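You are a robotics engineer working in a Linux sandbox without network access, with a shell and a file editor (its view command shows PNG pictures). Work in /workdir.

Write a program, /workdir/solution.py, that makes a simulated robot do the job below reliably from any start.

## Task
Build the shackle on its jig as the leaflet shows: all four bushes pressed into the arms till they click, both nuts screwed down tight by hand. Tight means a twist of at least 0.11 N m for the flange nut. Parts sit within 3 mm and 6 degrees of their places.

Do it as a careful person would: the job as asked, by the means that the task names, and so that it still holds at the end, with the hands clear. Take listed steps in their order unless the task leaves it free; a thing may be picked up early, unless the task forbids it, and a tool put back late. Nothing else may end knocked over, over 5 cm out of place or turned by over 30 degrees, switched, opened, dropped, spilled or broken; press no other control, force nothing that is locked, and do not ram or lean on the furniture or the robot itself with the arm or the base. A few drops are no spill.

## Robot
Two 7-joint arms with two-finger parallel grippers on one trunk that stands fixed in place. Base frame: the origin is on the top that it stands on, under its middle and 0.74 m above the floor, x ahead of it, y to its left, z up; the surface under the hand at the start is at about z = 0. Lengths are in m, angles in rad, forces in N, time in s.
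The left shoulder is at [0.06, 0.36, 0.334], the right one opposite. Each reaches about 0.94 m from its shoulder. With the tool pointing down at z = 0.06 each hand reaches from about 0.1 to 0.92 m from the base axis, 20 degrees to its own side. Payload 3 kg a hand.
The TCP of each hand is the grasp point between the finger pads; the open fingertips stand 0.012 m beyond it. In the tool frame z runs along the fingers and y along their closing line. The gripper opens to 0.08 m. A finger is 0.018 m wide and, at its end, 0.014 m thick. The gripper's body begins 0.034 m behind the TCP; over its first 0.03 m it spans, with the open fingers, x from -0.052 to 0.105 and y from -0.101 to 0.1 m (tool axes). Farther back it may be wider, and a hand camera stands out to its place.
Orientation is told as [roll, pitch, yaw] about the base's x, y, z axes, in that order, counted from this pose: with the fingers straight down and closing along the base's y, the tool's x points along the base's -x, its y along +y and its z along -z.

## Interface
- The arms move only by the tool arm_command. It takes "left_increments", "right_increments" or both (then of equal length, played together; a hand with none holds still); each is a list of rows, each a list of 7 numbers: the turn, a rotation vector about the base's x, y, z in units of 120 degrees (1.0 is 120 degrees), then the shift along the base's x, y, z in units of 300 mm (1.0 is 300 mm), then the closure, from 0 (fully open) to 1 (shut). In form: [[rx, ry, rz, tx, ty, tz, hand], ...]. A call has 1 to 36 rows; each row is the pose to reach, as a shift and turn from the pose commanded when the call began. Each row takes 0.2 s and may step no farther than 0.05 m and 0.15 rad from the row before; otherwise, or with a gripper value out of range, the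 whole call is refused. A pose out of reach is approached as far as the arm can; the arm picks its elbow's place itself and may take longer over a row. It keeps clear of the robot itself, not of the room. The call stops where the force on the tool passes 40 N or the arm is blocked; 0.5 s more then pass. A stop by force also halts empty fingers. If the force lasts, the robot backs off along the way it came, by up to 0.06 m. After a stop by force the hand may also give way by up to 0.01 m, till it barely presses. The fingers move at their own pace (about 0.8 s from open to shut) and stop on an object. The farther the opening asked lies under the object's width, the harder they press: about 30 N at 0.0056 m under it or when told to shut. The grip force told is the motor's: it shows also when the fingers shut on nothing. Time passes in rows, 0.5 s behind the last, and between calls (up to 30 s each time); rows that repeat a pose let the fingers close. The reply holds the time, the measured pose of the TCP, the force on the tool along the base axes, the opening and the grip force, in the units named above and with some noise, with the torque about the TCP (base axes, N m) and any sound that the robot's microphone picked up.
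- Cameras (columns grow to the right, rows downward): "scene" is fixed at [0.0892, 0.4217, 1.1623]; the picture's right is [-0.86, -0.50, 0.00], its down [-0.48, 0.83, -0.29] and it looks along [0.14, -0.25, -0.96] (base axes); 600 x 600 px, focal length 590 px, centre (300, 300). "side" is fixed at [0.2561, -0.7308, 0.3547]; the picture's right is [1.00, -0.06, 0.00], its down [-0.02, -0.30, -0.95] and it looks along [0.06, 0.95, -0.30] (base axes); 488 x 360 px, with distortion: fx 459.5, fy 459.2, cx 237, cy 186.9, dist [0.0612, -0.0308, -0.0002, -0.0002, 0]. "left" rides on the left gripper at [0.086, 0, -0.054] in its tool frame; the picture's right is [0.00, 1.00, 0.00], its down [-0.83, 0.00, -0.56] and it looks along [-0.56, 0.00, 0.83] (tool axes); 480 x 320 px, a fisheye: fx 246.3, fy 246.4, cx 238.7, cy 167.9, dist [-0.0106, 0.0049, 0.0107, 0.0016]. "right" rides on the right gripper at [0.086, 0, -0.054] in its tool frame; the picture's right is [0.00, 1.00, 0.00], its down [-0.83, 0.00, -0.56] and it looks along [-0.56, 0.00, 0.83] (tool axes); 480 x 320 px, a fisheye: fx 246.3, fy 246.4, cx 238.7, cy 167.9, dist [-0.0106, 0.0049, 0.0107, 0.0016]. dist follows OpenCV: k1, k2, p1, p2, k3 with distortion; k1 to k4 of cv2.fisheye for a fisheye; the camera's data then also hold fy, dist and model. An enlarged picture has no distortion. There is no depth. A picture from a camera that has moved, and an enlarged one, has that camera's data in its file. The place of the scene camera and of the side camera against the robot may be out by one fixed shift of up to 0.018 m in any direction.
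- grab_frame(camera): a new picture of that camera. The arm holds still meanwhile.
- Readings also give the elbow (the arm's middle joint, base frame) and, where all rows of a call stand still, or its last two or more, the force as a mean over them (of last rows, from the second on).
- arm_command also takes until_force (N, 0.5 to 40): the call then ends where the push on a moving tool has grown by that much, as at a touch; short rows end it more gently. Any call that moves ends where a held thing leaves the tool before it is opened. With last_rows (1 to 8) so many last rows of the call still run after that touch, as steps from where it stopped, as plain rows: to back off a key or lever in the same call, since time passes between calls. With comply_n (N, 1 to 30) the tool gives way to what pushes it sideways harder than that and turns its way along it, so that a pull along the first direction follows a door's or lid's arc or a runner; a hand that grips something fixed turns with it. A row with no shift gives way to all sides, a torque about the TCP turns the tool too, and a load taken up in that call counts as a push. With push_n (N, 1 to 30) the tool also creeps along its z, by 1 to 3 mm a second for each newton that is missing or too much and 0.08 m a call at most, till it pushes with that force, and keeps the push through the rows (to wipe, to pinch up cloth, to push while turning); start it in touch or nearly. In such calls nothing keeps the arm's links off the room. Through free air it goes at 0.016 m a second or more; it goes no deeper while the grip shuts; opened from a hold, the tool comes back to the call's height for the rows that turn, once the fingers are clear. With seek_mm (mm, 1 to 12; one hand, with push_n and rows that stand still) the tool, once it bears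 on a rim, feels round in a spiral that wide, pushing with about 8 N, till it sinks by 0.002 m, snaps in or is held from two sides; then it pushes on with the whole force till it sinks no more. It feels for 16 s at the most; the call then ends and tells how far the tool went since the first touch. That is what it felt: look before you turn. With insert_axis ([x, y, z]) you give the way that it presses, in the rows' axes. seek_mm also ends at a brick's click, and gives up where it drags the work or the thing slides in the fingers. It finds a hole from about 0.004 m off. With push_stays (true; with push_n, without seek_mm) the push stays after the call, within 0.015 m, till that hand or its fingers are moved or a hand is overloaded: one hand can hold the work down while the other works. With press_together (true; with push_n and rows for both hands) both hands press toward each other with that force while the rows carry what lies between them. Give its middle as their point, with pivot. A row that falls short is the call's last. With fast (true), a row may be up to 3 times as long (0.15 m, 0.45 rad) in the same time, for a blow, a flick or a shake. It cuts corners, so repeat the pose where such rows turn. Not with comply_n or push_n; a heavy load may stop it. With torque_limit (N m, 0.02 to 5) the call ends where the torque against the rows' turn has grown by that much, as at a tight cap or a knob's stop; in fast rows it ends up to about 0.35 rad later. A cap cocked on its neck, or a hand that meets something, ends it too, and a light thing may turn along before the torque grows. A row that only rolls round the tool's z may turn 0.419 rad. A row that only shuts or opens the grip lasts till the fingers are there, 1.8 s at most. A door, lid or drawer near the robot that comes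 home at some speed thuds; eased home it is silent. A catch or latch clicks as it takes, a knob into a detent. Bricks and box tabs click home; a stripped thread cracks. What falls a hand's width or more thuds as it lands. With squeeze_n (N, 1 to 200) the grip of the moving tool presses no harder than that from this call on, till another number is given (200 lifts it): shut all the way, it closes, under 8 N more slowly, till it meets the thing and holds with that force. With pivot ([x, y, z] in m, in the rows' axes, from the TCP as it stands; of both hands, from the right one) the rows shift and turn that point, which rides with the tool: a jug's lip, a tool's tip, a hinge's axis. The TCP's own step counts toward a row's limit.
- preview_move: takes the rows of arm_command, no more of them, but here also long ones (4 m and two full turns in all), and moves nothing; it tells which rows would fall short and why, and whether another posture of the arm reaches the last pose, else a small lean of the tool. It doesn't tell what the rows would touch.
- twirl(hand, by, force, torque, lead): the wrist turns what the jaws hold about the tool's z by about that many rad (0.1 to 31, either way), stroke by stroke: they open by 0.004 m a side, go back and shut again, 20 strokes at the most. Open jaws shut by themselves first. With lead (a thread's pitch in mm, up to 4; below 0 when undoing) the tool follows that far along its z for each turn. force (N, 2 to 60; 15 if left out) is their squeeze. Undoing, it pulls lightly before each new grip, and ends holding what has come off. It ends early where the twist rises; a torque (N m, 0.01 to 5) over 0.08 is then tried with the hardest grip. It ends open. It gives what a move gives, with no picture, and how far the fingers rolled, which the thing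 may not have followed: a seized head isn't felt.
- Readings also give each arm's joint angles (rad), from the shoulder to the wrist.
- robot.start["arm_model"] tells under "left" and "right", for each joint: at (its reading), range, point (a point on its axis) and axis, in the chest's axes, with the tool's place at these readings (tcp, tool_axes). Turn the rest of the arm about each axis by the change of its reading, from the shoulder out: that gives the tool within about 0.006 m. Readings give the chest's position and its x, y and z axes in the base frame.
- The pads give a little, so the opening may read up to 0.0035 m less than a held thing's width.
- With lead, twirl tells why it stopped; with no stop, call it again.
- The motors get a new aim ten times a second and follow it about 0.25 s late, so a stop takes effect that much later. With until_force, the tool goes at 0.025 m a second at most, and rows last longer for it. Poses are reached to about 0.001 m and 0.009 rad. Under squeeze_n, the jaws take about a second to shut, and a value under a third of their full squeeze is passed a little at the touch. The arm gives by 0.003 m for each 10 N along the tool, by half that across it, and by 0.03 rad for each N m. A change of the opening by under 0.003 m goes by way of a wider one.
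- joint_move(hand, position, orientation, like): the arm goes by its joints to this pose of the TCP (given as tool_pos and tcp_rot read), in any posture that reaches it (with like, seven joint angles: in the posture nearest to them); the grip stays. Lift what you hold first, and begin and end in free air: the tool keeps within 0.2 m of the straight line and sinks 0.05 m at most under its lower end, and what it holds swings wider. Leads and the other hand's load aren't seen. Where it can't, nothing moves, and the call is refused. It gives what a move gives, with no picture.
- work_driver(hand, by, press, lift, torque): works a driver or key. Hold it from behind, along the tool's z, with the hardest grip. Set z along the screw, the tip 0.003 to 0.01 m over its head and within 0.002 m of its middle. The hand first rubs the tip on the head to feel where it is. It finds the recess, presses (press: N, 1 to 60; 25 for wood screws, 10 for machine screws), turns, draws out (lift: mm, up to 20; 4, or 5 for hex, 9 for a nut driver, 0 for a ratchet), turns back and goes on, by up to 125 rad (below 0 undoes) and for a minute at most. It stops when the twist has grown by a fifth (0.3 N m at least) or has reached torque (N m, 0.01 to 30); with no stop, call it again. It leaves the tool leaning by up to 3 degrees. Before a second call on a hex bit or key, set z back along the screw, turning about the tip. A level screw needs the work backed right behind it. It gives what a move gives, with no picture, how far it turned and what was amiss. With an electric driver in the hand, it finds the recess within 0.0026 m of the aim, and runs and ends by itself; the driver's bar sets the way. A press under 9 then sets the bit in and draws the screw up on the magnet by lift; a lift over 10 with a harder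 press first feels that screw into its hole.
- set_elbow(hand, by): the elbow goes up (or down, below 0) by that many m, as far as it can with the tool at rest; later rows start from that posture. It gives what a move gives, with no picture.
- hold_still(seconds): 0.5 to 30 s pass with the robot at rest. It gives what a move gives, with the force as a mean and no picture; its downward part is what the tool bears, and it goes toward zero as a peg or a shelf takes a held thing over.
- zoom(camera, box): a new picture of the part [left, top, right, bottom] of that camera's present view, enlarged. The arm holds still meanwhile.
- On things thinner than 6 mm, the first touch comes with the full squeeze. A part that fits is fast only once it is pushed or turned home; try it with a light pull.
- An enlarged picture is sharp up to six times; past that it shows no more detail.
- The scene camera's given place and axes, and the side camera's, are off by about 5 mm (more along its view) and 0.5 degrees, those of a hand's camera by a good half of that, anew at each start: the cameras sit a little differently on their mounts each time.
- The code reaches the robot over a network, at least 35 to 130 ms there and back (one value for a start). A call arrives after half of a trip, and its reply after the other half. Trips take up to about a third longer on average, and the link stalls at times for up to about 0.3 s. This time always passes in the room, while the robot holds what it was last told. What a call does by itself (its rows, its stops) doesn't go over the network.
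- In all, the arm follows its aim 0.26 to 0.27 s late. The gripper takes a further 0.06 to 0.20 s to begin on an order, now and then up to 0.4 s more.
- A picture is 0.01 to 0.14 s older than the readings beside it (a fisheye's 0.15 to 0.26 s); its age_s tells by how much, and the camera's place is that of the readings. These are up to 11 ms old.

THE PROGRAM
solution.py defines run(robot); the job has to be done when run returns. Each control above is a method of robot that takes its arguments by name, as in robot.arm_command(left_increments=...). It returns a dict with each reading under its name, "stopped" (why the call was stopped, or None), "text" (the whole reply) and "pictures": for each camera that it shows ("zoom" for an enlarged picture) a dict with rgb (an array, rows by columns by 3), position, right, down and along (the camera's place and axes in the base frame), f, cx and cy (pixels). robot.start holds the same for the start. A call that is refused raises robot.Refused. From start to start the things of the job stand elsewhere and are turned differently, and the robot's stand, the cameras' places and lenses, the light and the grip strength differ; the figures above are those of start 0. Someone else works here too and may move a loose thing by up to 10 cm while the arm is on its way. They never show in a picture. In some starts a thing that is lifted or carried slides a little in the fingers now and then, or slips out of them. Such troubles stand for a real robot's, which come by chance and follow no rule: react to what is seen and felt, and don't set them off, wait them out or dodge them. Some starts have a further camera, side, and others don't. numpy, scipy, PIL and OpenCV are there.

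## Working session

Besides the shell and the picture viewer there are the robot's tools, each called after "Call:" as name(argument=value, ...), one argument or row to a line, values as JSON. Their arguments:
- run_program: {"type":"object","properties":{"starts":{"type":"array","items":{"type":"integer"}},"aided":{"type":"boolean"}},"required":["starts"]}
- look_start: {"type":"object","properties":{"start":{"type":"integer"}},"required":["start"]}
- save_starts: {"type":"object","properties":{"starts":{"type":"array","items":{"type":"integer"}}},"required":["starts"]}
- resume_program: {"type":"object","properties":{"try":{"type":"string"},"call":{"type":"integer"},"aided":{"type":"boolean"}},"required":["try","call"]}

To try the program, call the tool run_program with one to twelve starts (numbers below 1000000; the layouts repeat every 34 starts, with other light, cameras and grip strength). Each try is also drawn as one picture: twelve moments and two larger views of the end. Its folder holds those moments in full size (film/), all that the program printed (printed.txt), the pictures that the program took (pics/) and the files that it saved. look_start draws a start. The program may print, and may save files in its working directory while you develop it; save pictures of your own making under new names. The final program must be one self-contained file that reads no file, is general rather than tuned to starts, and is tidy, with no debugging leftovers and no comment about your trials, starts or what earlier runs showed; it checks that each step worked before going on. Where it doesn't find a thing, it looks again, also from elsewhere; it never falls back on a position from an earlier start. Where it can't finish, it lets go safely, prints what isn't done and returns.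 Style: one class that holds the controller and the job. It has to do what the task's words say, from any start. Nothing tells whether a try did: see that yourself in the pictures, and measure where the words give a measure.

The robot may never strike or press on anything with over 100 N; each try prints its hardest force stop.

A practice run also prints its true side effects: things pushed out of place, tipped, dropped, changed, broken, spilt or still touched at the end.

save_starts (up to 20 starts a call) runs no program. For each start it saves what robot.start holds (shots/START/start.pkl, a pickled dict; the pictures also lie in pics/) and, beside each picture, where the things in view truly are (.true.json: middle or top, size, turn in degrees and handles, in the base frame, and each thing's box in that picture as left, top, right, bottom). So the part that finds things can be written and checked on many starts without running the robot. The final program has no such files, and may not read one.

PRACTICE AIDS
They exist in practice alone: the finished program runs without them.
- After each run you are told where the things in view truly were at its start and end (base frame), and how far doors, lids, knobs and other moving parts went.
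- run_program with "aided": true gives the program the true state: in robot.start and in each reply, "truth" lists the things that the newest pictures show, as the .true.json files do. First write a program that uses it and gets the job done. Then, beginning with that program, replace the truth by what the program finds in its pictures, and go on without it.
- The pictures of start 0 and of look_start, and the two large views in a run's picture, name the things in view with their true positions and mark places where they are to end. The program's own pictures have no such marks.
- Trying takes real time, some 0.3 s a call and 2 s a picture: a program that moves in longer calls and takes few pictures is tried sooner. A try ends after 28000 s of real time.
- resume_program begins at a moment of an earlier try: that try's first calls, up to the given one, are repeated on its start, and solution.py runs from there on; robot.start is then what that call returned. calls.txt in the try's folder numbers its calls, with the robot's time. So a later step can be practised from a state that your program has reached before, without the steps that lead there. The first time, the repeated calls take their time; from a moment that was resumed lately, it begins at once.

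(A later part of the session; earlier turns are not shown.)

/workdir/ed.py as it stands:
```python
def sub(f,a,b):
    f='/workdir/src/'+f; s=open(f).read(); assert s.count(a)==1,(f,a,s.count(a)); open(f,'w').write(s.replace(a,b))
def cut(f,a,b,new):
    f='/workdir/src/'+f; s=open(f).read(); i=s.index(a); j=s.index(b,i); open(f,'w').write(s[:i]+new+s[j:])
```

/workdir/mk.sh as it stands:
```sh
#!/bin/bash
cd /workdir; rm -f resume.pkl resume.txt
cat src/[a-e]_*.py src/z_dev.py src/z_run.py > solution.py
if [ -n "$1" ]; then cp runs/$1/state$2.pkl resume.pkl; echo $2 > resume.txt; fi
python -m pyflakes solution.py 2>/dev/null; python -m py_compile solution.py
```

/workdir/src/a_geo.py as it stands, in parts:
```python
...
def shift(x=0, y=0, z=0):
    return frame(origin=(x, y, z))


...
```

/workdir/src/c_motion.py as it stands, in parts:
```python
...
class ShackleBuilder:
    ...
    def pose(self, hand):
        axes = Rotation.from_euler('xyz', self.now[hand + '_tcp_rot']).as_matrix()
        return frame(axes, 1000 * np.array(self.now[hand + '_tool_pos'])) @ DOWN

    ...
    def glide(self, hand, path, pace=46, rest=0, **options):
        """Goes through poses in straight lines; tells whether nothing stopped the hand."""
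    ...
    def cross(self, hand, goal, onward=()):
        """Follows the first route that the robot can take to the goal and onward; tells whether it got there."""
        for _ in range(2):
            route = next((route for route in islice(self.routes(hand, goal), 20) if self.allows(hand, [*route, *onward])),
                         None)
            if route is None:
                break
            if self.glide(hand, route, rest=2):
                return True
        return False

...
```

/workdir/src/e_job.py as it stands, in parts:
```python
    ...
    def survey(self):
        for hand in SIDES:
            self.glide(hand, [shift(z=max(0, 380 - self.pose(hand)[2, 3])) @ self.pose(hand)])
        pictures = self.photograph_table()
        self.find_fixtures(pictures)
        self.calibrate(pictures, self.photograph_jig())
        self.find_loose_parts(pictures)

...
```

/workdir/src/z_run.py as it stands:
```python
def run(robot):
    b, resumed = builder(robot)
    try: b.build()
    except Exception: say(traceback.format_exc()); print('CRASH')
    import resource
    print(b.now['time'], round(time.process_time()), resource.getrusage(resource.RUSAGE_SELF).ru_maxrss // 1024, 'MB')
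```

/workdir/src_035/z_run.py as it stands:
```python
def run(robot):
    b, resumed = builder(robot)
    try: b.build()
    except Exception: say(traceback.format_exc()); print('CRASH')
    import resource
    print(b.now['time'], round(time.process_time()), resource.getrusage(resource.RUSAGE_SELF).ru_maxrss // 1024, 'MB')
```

View /workdir/runs/037_start89/film.png

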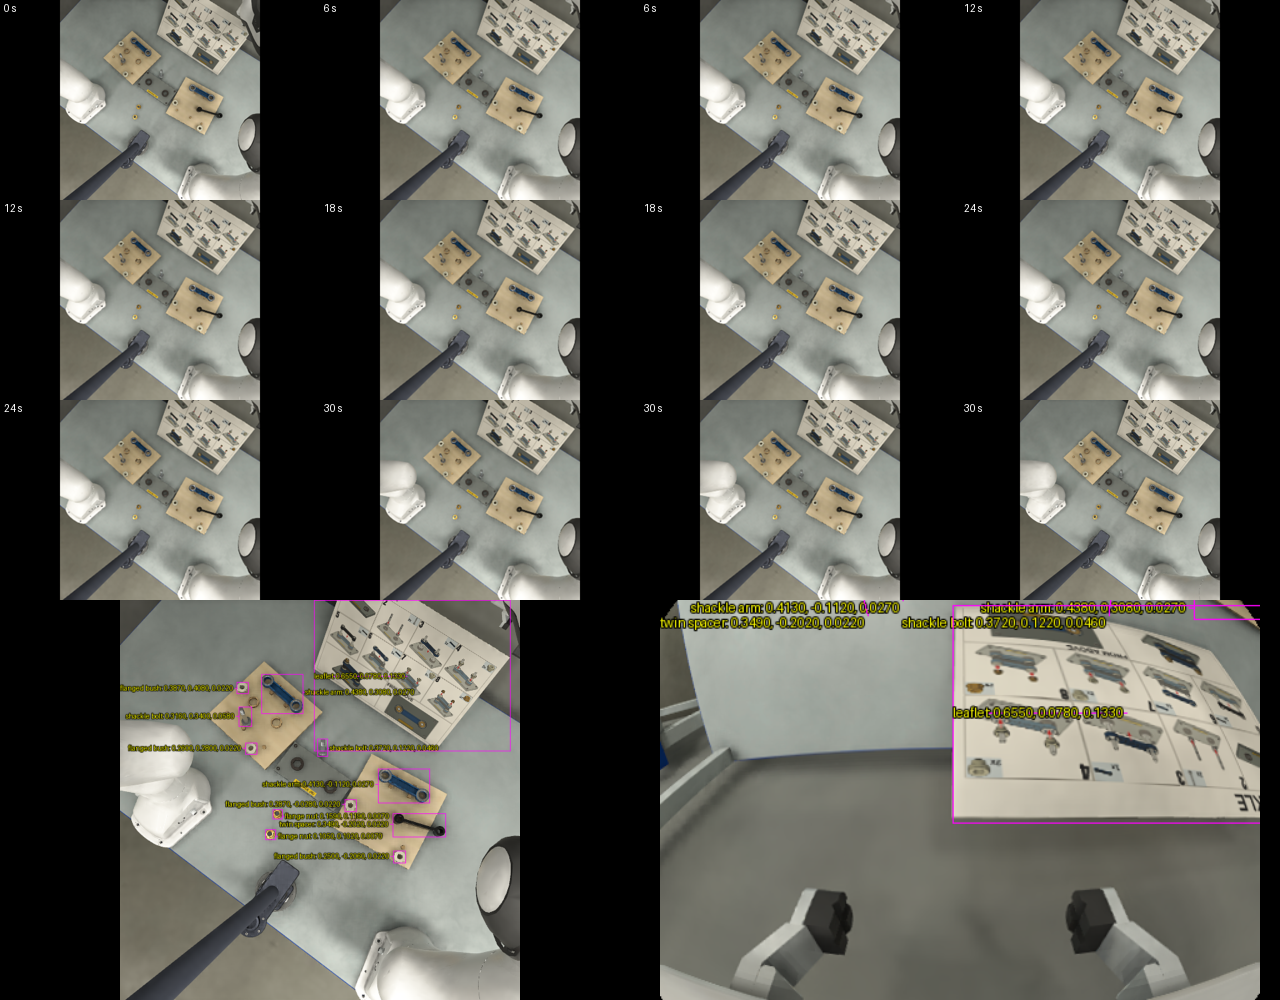

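```bash
cd /workdir && python - <<'E'
from ed import *
sub('e_job.py','''            self.glide(hand, [shift(z=max(0, 380 - self.pose(hand)[2, 3])) @ self.pose(hand)])
''','''            x, _, z = self.pose(hand)[:3, 3]
            self.glide(hand, [shift(min(0, 560 - x), 0, max(0, 380 - z)) @ self.pose(hand)])
''')
E
awk '$1>=427 && $1<=437' runs/037_start53/texts.txt | cut -c1-250; awk '$1>=482 && $1<=492' runs/037_start53/texts.txt | cut -c1-250; sed -n '/^#427/,/^#570/p' runs/037_start53/log.txt | cut -c1-200 | grep -v 'plan_pick'; sed -n '/^#300/,/^#400/p' runs/037_start70/log.txt | cut -c1-200 | head -50
```

```text
427 arm_command {'left_increments': 2} 737.9 left [299.8  47.9 193.2] [-0.9, -0.4, -1.3] 0.0152 
428 preview_move ok
429 arm_command {'left_increments': 15} 771.5 left [230.9 369.1  74.7] [-0.8, -0.4, 0.7] 0.0001 
430 arm_command {'left_increments': 2} 772.5 left [231.7 372.3  73.2] [0.9, 0.4, -0.2] 0.0001 
431 hold_still {'seconds': 0.5} 773.5 right [ 141.4 -821.8  401.4] [-0.5, -0.8, 0.2] 0.0402 
433 arm_command {'left_increments': 4} 775.2 left [194.2 372.5  40.4] [0.2, 0.2, 0.0] 0.0001 
434 arm_command {'left_increments': 4, 'until_force': 3} 776.6 left [193.8 372.4  30.4] [0.6, 0.8, -1.4] 0.0001 
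435 arm_command {'left_increments': 36, 'until_force': 8} 780.1 left [194.2 348.1  31.7] [1.1, 2.2, 3.0] 0.0001 stopped in row 15 (left hand): the force on the tool changed by as much as was asked; the commanded pose now lies on the row's line, as fa
436 arm_command {'left_increments': 6} 781.9 left [231.9 347.3  75.3] [-0.6, 0.4, -0.1] 0.0001 
437 preview_move ok
483 preview_move ok
484 arm_command {'left_increments': 14} 849.5 left [235.7 403.9  77. ] [-0.5, -0.3, 0.5] 0.0798 
485 arm_command {'left_increments': 2} 850.5 left [233.6 404.6  77.8] [-0.7, 0.2, 0.4] 0.0798 
486 hold_still {'seconds': 0.5} 851.5 right [ 420.4 -550.5  366.5] [0.5, -0.1, -0.4] 0.0402 
488 arm_command {'left_increments': 4} 853.2 left [192.1 411.   49. ] [0.7, 0.4, -0.1] 0.0798 
489 arm_command {'left_increments': 4, 'until_force': 3} 854.5 left [191.8 411.7  40.1] [-0.2, -0.8, 0.3] 0.0798 
490 arm_command {'left_increments': 36, 'until_force': 8} 861.0 left [193.7 358.1  40.5] [0.4, 2.5, 3.3] 0.0791 stopped in row 29 (left hand): the force on the tool changed by as much as was asked; the commanded pose now lies on the row's line, as fa
491 arm_command {'left_increments': 6} 862.8 left [235.8 352.   78.3] [-0.4, -0.4, 0.4] 0.0797 
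492 preview_move ok
#427 t738 c1.0 press ['heard: snap']
checkpoint 427
#427 t738 c58.0 plan_slide left [193.85 372.38  30.35] lean48.0 yaw0.0 open0 pushedTrue way [ -0. -70.]
#432 t774 c0.2 inspect bush [198.23 343.29  14.91] lean89.8 yaw-150.3 d[-0.4  -0.14  0.65] clear0.54
#482 t816 c7.5 find_loose_parts ji0:0.35 le63:0.53 bo0:0.43 sp0:0.52 sp0:0.30 ar0:0.38 ar0:0.38 bo0:0.45 bo0:0.48 bu0:0.48 bu0:0.50 bu0:0.49 nu0:0.67 nu0:0.62 bu89:0.43
#482 t816 c70.3 slide 
#482 t816 c91.5 plan_slide left [192.89 409.9   39.73] lean55.9 yaw16.6 open80 pushedTrue way [  -0. -100.]
#487 t852 c0.2 inspect bush [196.37 326.06  14.93] lean89.9 yaw171.2 d[-0.21  0.25  1.53] clear0.52
#541 t904 c5.8 find_loose_parts ji0:0.35 le63:0.53 bo0:0.43 sp0:0.52 sp0:0.30 ar0:0.38 ar0:0.38 bo0:0.45 bo0:0.48 bu0:0.48 bu0:0.50 bu0:0.49 nu0:0.70 nu0:0.66 bu66:0.53
#541 t904 c101.8 slide 
#568 t946 c0.2 inspect bush [202.49 299.89   8.94] lean65.2 yaw-174.8 d[-0.15 -0.57  0.98] clear0.57
#573 t956 c0.1 inspect bush [202.52 299.81   8.98] lean65.7 yaw-174.8 d[-0.01 -0.05 -0.05] clear0.53
#577 t966 c0.1 inspect bush [202.85 299.78   8.96] lean65.5 yaw-174.8 d[ 0.34 -0.03  0.02] clear0.45
#581 t976 c0.0 take bush True 28.8
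#586 t988 c0.5 check_grip [-0.54  0.02  0.34] [-0.  -0.7 -0. ] clear0.51
#590 t995 c5.2 put_down [213.4 -58.8]
#598 t1019 c0.2 inspect bush [209.32 -58.3    8.97] lean65.6 yaw-174.8 d[ 0.29  0.55 -0.01] clear0.52
#603 t1025 c0.1 inspect bush [209.01 -58.39   8.96] lean65.4 yaw-174.8 d[-0.3  -0.09  0.01] clear0.51
#607 t1030 c0.0 take bush True 28.8
checkpoint 608
#612 t1039 c0.4 check_grip [ 0.29 -0.2   0.45] [ 0.  -0.3 -0. ] clear0.47
peck [0 0 0] -6.9 [ 0.06 -0.29] [ 0.  -0.3 -0.7]
down [ 0.06 -0.09 25.9 ] [ 0.6  1.  -0.3] True
#618 t1046 c0.0 put_on 
press touch [-0.22 -0.72 -1.4 ] [ 0.8 -0.8  0.7]
#630 t1081 c1.7 press ['heard: snap']
checkpoint 630
#634 t1088 c0.3 inspect nut [190.34 110.6    0.  ] lean0.0 yaw44.5 d[-0.34 -0.31  0.  ] clear0.69
#638 t1095 c0.2 inspect nut [190.32 110.53   0.  ] lean0.0 yaw44.1 d[-0.02 -0.07  0.  ] clear0.66
#642 t1102 c0.0 take nut True 18.2
checkpoint 643
#647 t1116 c0.5 check_grip [ 0.27  0.02 -0.11] [0.  0.9 0. ] clear0.53
rim -0.08839096060727059
peck [0 0 0] -2.4 [-0.07 -0.06] [-0.3 -0.8  0.1]
down [-0.07 -0.06 11.21] [-0.3 -0.8  0.1] False
#654 t1126 c0.1 put_on 
checkpoint 654
twirl [ 0.19 -0.24  4.6 ] 17.628 
twirl [ 0.23 -0.57  0.6 ] 34.034 
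twirl [-0.09 -0.06 -1.3 ] 37.839 the twist at the wrist rose to the torque asked for
checkpoint 665
#669 t1309 c0.3 inspect nut [193.71 165.67   0.  ] lean0.0 yaw5.4 d[-0.3  -0.66  0.  ] clear0.71
#673 t1318 c0.2 inspect nut [193.76 165.73   0.01] lean0.0 yaw5.4 d[0.05 0.06 0.01] clear0.69
#677 t1327 c0.0 take nut True 18.4
checkpoint 678
#683 t1343 c0.4 check_grip [-0.03 -0.01 -0.25] [0.  0.4 0. ] clear0.55
rim -0.03593484093876498
peck [0 0 0] -2.2 [-0.09  0.48] [ 0.1 -0.8  1.3]
down [-0.09  0.48 11.36] [ 0.1 -0.8  1.3] False
#690 t1352 c0.1 put_on 
checkpoint 690
twirl [-0.11 -0.16  6.  ] 21.118 
twirl [0.62 0.47 1.91] 36.826 
twirl [ 0.22 -0.75  2.6 ] 37.559 the twist at the wrist rose to the torque asked for
```

```bash
cd /workdir && awk -F'[# ]' '/^#/{n=$2} n>=290 && n<=410' runs/037_start70/log.txt | cut -c1-200; awk '$1>=296 && $1<=310' runs/037_start70/texts.txt | cut -c1-230
```

```text
#308 TROUBLE the left hand finds no way
checkpoint 308
#321 t466 c0.4 check_grip [ 0.26 -0.04 -0.37] [ 0.   0.2 -0. ] clear0.34
peck [0 0 0] -7.1 [ 0.24 -0.98] [ 0.6 -0.5 -1.9]
down [ 0.44 -0.58  0.21] [-0.1  0.  -2.5] False
#327 t475 c0.1 put_on 
checkpoint 329
#329 t478 c1.1 plan_pick right w22.1 tilt20 rel20 cost1.87
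#336 t498 c0.2 inspect arm [ 394.03 -476.7    19.97] lean0.0 yaw93.3 d[ 0.67 -0.48 -0.03] clear0.46
#336 t498 c0.4 plan_pick right w22.1 tilt20 rel20 cost1.16
#340 t502 c0.1 inspect arm [ 393.86 -476.64   19.93] lean0.1 yaw93.3 d[-0.17  0.05 -0.04] clear0.43
#340 t502 c0.3 plan_pick right w22.1 tilt20 rel20 cost1.14
#344 t507 c0.0 take arm True 22.5
checkpoint 345
#350 t518 c0.5 check_grip [ 1.96  0.08 -1.69] [-0.  -8.5  0. ] clear0.39
#350 TROUBLE the arm has shifted in the fingers
#356 t530 c0.3 check_grip [-0.14  0.02  0.  ] [-0.   0.3 -0. ] clear0.37
#360 t535 c1.8 put_down [ 396.4 -510.9]
#360 t535 c0.6 plan_pick right w22.1 tilt20 rel20 cost1.15
#364 t539 c0.2 inspect arm [ 393.58 -475.22   19.9 ] lean0.1 yaw93.4 d[-0.28  1.43 -0.03] clear0.45
#364 t539 c0.3 plan_pick right w22.1 tilt20 rel20 cost0.81
#368 t543 c0.1 inspect arm [ 393.44 -475.17   19.86] lean0.1 yaw93.3 d[-0.14  0.04 -0.03] clear0.45
#368 t543 c0.2 plan_pick right w22.1 tilt20 rel20 cost0.80
#372 t548 c0.0 take arm True 22.7
checkpoint 373
#378 t559 c0.6 check_grip [ 1.65  0.04 -2.49] [-0.  -7.1  0. ] clear0.39
#378 TROUBLE the arm has shifted in the fingers
#383 t570 c0.4 check_grip [-0.01 -0.01 -0.  ] [ 0.  0. -0.] clear0.37
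#387 t575 c1.6 put_down [ 394.8 -509.3]
#387 t575 c0.3 plan_pick right w22.1 tilt20 rel20 cost0.79
#391 t578 c0.1 inspect arm [ 393.61 -473.66   19.83] lean0.1 yaw93.3 d[ 0.16  1.51 -0.03] clear0.46
#391 t578 c0.2 plan_pick right w22.1 tilt20 rel20 cost0.70
#395 t582 c0.2 inspect arm [ 393.66 -473.62   19.76] lean0.2 yaw93.3 d[ 0.06  0.04 -0.07] clear0.45
#395 t582 c0.3 plan_pick right w22.1 tilt20 rel20 cost0.70
#399 t587 c0.0 take arm True 22.4
checkpoint 400
#406 t600 c0.5 check_grip [ 0.22  0.01 -0.06] [0.  0.5 0. ] clear0.35
peck [0 0 0] -7.1 [-0.39 -1.28] [-1.1  0.  -1.1]
down [-0.19 -0.39  0.66] [ 0.2 -0.9 -1.4] False
296 preview_move left hand would fall short: row 2 (row 2: the arm would meet the other arm; short by 0.149 m and 0.0 rad; another posture of the arm reaches the last pose)
297 preview_move left hand would fall short: row 2 (row 2: the arm would meet the other arm; short by 0.089 m and 0.0 rad; another posture of the arm reaches the last pose)
298 preview_move left hand would fall short: row 1, 2 (row 1: the arm would meet the other arm; short by 0.07 m and 0.0 rad; another posture of the arm reaches the last pose)
299 preview_move left hand would fall short: row 1 (row 1: the arm would meet the other arm; short by 0.07 m and 0.0 rad; another posture of the arm reaches the last pose)
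300 preview_move left hand would fall short: row 1, 2 (row 1: the arm would meet the other arm; short by 0.07 m and 0.0 rad; another posture of the arm reaches the last pose)
301 preview_move left hand would fall short: row 1 (row 1: the arm would meet the other arm; short by 0.07 m and 0.0 rad; another posture of the arm reaches the last pose)
302 preview_move left hand would fall short: row 2 (row 2: the arm would meet the other arm; short by 0.179 m and 0.0 rad; another posture of the arm reaches the last pose)
303 preview_move left hand would fall short: row 2 (row 2: the arm would meet the other arm; short by 0.119 m and 0.0 rad; another posture of the arm reaches the last pose)
304 preview_move left hand would fall short: row 1, 2 (row 1: the arm would meet the other arm; short by 0.07 m and 0.0 rad; another posture of the arm reaches the last pose)
305 preview_move left hand would fall short: row 1 (row 1: the arm would meet the other arm; short by 0.07 m and 0.0 rad; another posture of the arm reaches the last pose)
306 preview_move left hand would fall short: row 1, 2 (row 1: the arm would meet the other arm; short by 0.07 m and 0.0 rad; another posture of the arm reaches the last pose)
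307 preview_move left hand would fall short: row 1 (row 1: the arm would meet the other arm; short by 0.07 m and 0.0 rad; another posture of the arm reaches the last pose)
308 preview_move left hand would fall short: row 2, 3 (row 2: the arm would meet the other arm; short by 0.209 m and 0.0 rad; another posture of the arm reaches the last pose)
309 preview_move left hand would fall short: row 1 (row 1: the arm would meet the other arm; short by 0.07 m and 0.0 rad; another posture of the arm reaches the last pose)
310 preview_move left hand would fall short: row 1 (row 1: the arm would meet the other arm; short by 0.07 m and 0.0 rad; another posture of the arm reaches the last pose)
```

```bash
cd /workdir && awk -F'[# ]' '/^#/{n=$2} n>=240 && n<=310' runs/037_start70/log.txt | cut -c1-200; awk '$1>=278 && $1<=291' runs/037_start70/texts.txt | cut -c1-230;  awk '$1>=311 && $1<=322' runs/037_start70/texts.txt | cut -c1-230; grep right runs/037_start70/texts.txt | grep arm_command | awk '$1<290' | tail -2 | cut -c1-200
```

```text
#242 t357 c0.0 take bush True 28.4
checkpoint 243
#247 t365 c0.5 check_grip [-0.19  0.04  0.07] [-0.   0.1 -0. ] clear0.47
peck [0 0 0] -6.4 [ 0.31 -0.06] [-0.5 -0.6  0.3]
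down [ 0.52  0.3  27.45] [-0.7  0.6  0.1] True
#253 t375 c0.1 put_on 
press touch [ 0.09  0.46 -1.26] [0.  0.  1.7]
#260 t390 c0.7 press ['heard: snap']
checkpoint 260
#260 t390 c1.1 plan_pick left w8.1 tilt10 rel10 cost2.49
#267 t408 c0.2 inspect spacer [ 182.28 -230.47    0.62] lean2.6 yaw55.8 d[-0.35 -0.35  0.15] clear0.43
#267 t408 c0.8 plan_pick left w8.1 tilt10 rel10 cost1.67
#272 t414 c0.2 inspect spacer [ 182.89 -230.78    0.27] lean0.7 yaw55.7 d[ 0.31 -0.11 -0.35] clear0.35
#272 t414 c1.1 plan_pick left w8.1 tilt10 rel10 cost4.33
#277 t419 c0.2 inspect spacer [ 183.   -230.96    0.07] lean0.1 yaw55.7 d[ 0.02 -0.11 -0.2 ] clear0.41
#277 t419 c1.3 plan_pick left w8.1 tilt0 rel0 cost4.04
#281 t424 c0.2 inspect spacer [ 182.99 -231.13    0.08] lean0.2 yaw55.7 d[-0.04 -0.13  0.01] clear0.41
#281 t424 c1.0 plan_pick left w8.1 tilt0 rel0 cost3.91
#287 t431 c0.0 take spacer True 7.9
checkpoint 288
#308 TROUBLE the left hand finds no way
checkpoint 308
278 preview_move ok
279 arm_command {'left_increments': 6} 422.4 left [ 188.1 -222.6   55.7] [-0.2, -0.2, 0.5] 0.0185 
280 hold_still {'seconds': 0.5} 423.5 right [ 140.  -820.5  400. ] [-1.1, 0.0, 0.4] 0.0153 
282 preview_move ok
283 arm_command {'left_increments': 2} 425.8 left [ 188.1 -222.7   55.7] [-0.2, -0.1, -0.5] 0.0185 
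284 arm_command {'left_increments': 8, 'until_force': 6} 428.0 left [ 188.  -222.3   16.6] [-0.3, 0.2, 0.5] 0.0185 
285 arm_command {'left_increments': 1} 428.8 left [ 188.  -222.6   24.1] [-0.9, 0.2, 0.1] 0.0185 
286 arm_command {'left_increments': 2, 'until_force': 6} 429.7 left [ 188.2 -223.9   17. ] [0.0, 0.8, -0.7] 0.0185 
287 arm_command {'left_increments': 2} 430.9 left [ 188.1 -223.8   16.9] [-0.1, 0.6, 0.4] 0.0079 
288 arm_command {'left_increments': 2} 431.9 left [ 188.  -223.8   29.1] [-0.3, 0.0, -2.9] 0.0079 
289 preview_move left hand would fall short: row 2 (row 2: the arm would meet the other arm; short by 0.089 m and 0.0 rad; another posture of the arm reaches the last pose)
290 preview_move left hand would fall short: row 1, 2 (row 1: the arm would meet the other arm; short by 0.07 m and 0.0 rad; another posture of the arm reaches the last pose)
291 preview_move left hand would fall short: row 1 (row 1: the arm would meet the other arm; short by 0.07 m and 0.0 rad; another posture of the arm reaches the last pose)
311 preview_move left hand would fall short: row 1 (row 1: the arm would meet the other arm; short by 0.07 m and 0.0 rad; another posture of the arm reaches the last pose)
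312 preview_move left hand would fall short: row 1 (row 1: the arm would meet the other arm; short by 0.07 m and 0.0 rad; another posture of the arm reaches the last pose)
313 preview_move left hand would fall short: row 1 (row 1: the arm would meet the other arm; short by 0.07 m and 0.0 rad; another posture of the arm reaches the last pose)
314 preview_move left hand would fall short: row 1 (row 1: the arm would meet the other arm; short by 0.07 m and 0.0 rad; another posture of the arm reaches the last pose)
315 preview_move left hand would fall short: row 1 (row 1: the arm would meet the other arm; short by 0.07 m and 0.0 rad; another posture of the arm reaches the last pose)
316 preview_move left hand would fall short: row 2, 3, 4, 5, 6, 7, 8, 9, 10, 11, 12, 13, 14, 15, 16, 17 (row 2: the arm would meet the other arm; short by 0.36 m and 0.0 rad; another posture of the arm reaches the last pose)
317 preview_move ok
318 arm_command {'left_increments': 36} 463.7 left [ 299.9 -207.6  149.2] [-0.5, 0.3, -2.3] 0.0079 
319 arm_command {'left_increments': 1} 464.5 left [ 299.9 -208.5  148.7] [-0.1, -0.3, -2.6] 0.0079 
320 hold_still {'seconds': 0.5} 465.6 right [ 140.  -820.5  400. ] [-0.4, -0.2, -0.2] 0.0153 
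322 arm_command {'left_increments': 2} 467.0 left [ 300.  -208.7  132.3] [0.6, -0.4, -2.5] 0.0079 
260 arm_command {'right_increments': 2} 389.7 right [ 300.7 -141.7  152.9] [0.4, 0.1, 0.2] 0.0153 
262 arm_command {'right_increments': 27} 397.0 right [ 140.  -820.6  400.1] [0.1, 0.1, 0.5] 0.0153 
```

```bash
cd /workdir && sed -i 's/islice(self.routes(hand, goal), 20)/islice(self.routes(hand, goal), 40)/' src/c_motion.py; for f in runs/0{28,29,30,35,37}_*/texts.txt; do grep -B3 -E 'left the tool' $f | grep -E 'arm_command' | tail -n 99 | awk -v f=$f '/left the tool/{print substr(f,6,11), prev; print "        ->", $0} {prev=$0}' | sed -e "s/arm_command//" -e "s/_increments//" | cut -c1-135; done
```

```text
028_start1/ 201  {'left': 4} 288.7 left [ 356.9 -216.5   83.3] [-0.5, 0.1, -1.2] 0.0 
        -> 203  {'left': 15} 289.7 left [ 358.2 -216.4   82.6] [0.7, 0.4, 0.3] 0.0 stopped in row 1 (left hand): the held thing left th
028_start1/ 391  {'right': 4} 578.5 right [359.6 303.   80.6] [0.4, -0.7, 0.3] 0.0012 
        -> 393  {'right': 36} 580.2 right [360.1 303.7  81.8] [0.0, -0.2, 1.6] 0.0002 stopped in row 1 (right hand): the held thing lef
028_start1/ 491  {'left': 4} 715.0 left [140.5 457.7  62.4] [-0.3, -0.3, -0.1] 0.0282 
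        -> 493  {'left': 26} 720.2 left [374.1 266.4 185.5] [-0.3, 0.7, -0.7] 0.0003 heard: thud ; stopped in row 17 (left hand): the h
028_start2/ 131  {'left': 4} 186.6 left [ 440.6 -104.8  110. ] [0.0, -0.8, -0.4] 0.0113 
        -> 133  {'left': 14} 189.4 left [ 354.1 -132.2  112. ] [-0.5, 0.0, 0.5] 0.0 stopped in row 9 (left hand): the held thing left t
028_start28 274  {'right': 10, 'until_force': 7} 543.2 right [300.6  60.3 113.3] [-0.3, 1.1, -2.1] 0.022 
        -> 275  {'right': 14, 'until_force': 7} 545.0 right [300.7  60.2  88.2] [0.3, 0.3, 0.8] 0.0 stopped in row 7 (right hand): the 
028_start8/ 363  {'left': 4} 636.6 left [204.3 584.7  80.3] [-0.2, -0.6, -0.2] 0.0291 
        -> 365  {'left': 19} 641.3 left [306.2 270.2 156.3] [-0.2, -0.5, -0.1] 0.0 heard: thud ; stopped in row 17 (left hand): the hel
028_start8/ 610  {'right': 4} 1123.2 right [436.1 297.8  60.8] [-1.0, -0.2, -0.4] 0.0188 
        -> 612  {'right': 25} 1127.6 right [404.6 277.4 124.3] [-0.1, 0.8, -0.2] 0.0 stopped in row 17 (right hand): the held thing lef
029_start1/ 121  {'right': 2} 181.8 right [209.    2.9  44.1] [0.3, -0.2, -2.9] 0.0076 
        -> 123  {'right': 25} 185.3 right [300.4 -97.4  92.4] [-0.5, -0.6, 0.7] 0.0002 stopped in row 9 (right hand): the held thing le
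029_start1/ 1296  {'left': 2} 2324.2 left [470.1 447.7  29.3] [-0.4, 0.0, 1.0] 0.0001 
        -> 1298  {'right': 14} 2325.4 right [ 389.2 -500.7  387.1] [-0.6, -0.4, -0.3] 0.0365 stopped in row 1 (left hand): the held thi
029_start1/ 1485  {'left': 28} 2616.1 left [469.6 453.5 149.9] [0.3, 0.5, 0.4] 0.0184 
        -> 1486  {'left': 9} 2618.3 left [468.7 452.9  29.2] [0.2, -0.7, 0.6] 0.0003 heard: thud ; stopped in row 9 (left hand): the he
029_start2/ 432  {'left': 2} 725.1 left [356.7 242.3  37.1] [-0.6, -0.5, -0.3] 0.0184 
        -> 434  {'left': 27} 732.3 left [452.9  79.9 206.6] [0.6, 0.6, 0.0] 0.0001 heard: thud ; stopped in row 25 (left hand): the hel
029_start2/ 491  {'right': 2} 796.2 right [391.   63.8  51.8] [-0.5, 0.1, 0.1] 0.0288 
        -> 493  {'right': 27} 801.0 right [349.9 -38.6 117.5] [0.5, 0.1, -0.3] 0.0002 stopped in row 14 (right hand): the held thing le
029_start28 297  {'left': 2} 477.6 left [455.5   2.6  29.8] [-0.3, 1.1, -3.1] 0.0078 
        -> 299  {'left': 10} 480.8 left [299.8  33.  147.2] [0.1, -0.7, 0.1] 0.0 stopped in row 10 (left hand): the held thing left the
029_start3/ 613  {'left': 35} 1037.8 left [381.1 268.1  92.2] [-0.4, -0.2, 0.3] 0.0181 
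        -> 614  {'left': 15} 1040.5 left [404.8 397.9  41.9] [-0.1, 1.3, 0.2] 0.0 stopped in row 11 (left hand): the held thing left th
029_start8/ 111  {'right': 2} 166.2 right [155.8 124.1  78.8] [0.2, -0.2, -1.2] 0.0112 
        -> 113  {'right': 28} 171.9 right [217.3 135.1 139.2] [0.3, -1.2, 0.4] 0.0 stopped in row 19 (right hand): the held thing left 
029_start8/ 177  {'right': 2} 253.3 right [190.9 238.3  77.5] [0.0, 0.3, -0.5] 0.0113 
        -> 179  {'right': 28} 257.5 right [249.  205.9 129.6] [0.4, -0.6, -0.3] 0.0 stopped in row 11 (right hand): the held thing left
030_start7/ 626  {'right': 2} 978.7 right [472.5  58.3  30.6] [-0.4, -0.3, 0.5] 0.0121 
        -> 628  {'right': 7} 980.6 right [472.6  58.3  30.6] [-0.6, 0.4, 0.7] 0.0 stopped in row 1 (right hand): the held thing left th
035_start48 519  {'left': 2} 812.6 left [ 196.4 -115.2   30.9] [0.3, 0.6, 0.4] 0.0184 
        -> 521  {'left': 29} 822.4 left [ 238.4 -178.2  155.9] [0.1, 0.2, -0.6] 0.0003 heard: thud ; stopped in row 17 (left hand): the
035_start61 359  {'right': 2} 557.1 right [ 414.1 -509.    30.7] [0.2, 0.2, -2.4] 0.0218 
        -> 361  {'right': 19} 560.0 right [ 443.9 -323.2  118.1] [-0.2, -0.4, -0.4] 0.0 stopped in row 8 (right hand): the held thing l
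035_start61 588  {'left': 2} 892.0 left [348.3  34.   42.7] [0.3, 0.3, -0.7] 0.0184 
        -> 590  {'left': 30} 898.3 left [322.5   3.8 163.8] [-0.6, 0.2, 0.1] 0.0 heard: thud ; stopped in row 13 (left hand): the held 
035_start61 656  {'left': 2} 984.2 left [  88.5 -166.4   31.2] [0.5, -0.6, -0.5] 0.0185 
        -> 658  {'left': 19} 991.0 left [ 296.8 -153.2  149.8] [0.4, -0.4, 0.1] 0.0 heard: thud ; stopped in row 17 (left hand): the he
037_start49 190  {'left': 2} 288.1 left [394.4 468.1  50.1] [0.0, 0.3, -1.2] 0.0223 
        -> 192  {'left': 28} 291.8 left [412.2 396.  110.6] [0.4, -0.1, -0.6] 0.0002 stopped in row 7 (left hand): the held thing left 
037_start70 521  {'left': 2} 823.6 left [138.1 -24.8  30.9] [-0.4, -0.4, 0.8] 0.0105 
        -> 523  {'left': 19} 825.7 left [137.9 -24.9  30.9] [-0.1, -1.3, -0.2] 0.0 stopped in row 1 (left hand): the held thing left th
037_start84 157  {'right': 2} 232.8 right [162.8 174.3  79.3] [0.0, -0.7, -1.7] 0.0113 
        -> 159  {'right': 30} 240.0 right [281.9 -63.9 113. ] [0.7, 0.7, 0.1] 0.0001 stopped in row 28 (right hand): the held thing lef
037_start86 331  {'right': 2} 526.4 right [ 413.9 -447.8   47. ] [0.5, -0.8, -0.9] 0.0226 
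        -> 333  {'right': 24} 532.5 right [ 433.7 -296.8   97.7] [0.2, 0.2, -0.1] 0.0 stopped in row 17 (right hand): the held thing le
037_start86 503  {'right': 2} 807.9 right [ 356.  -419.6   45.1] [0.2, -0.9, 0.4] 0.0182 
        -> 505  {'right': 29} 814.6 right [ 396.5 -349.   123.1] [-0.2, -0.1, -0.1] 0.0 stopped in row 10 (right hand): the held thing 
```

```bash
cd /workdir && ./mk.sh
```

```text
(no output)
```

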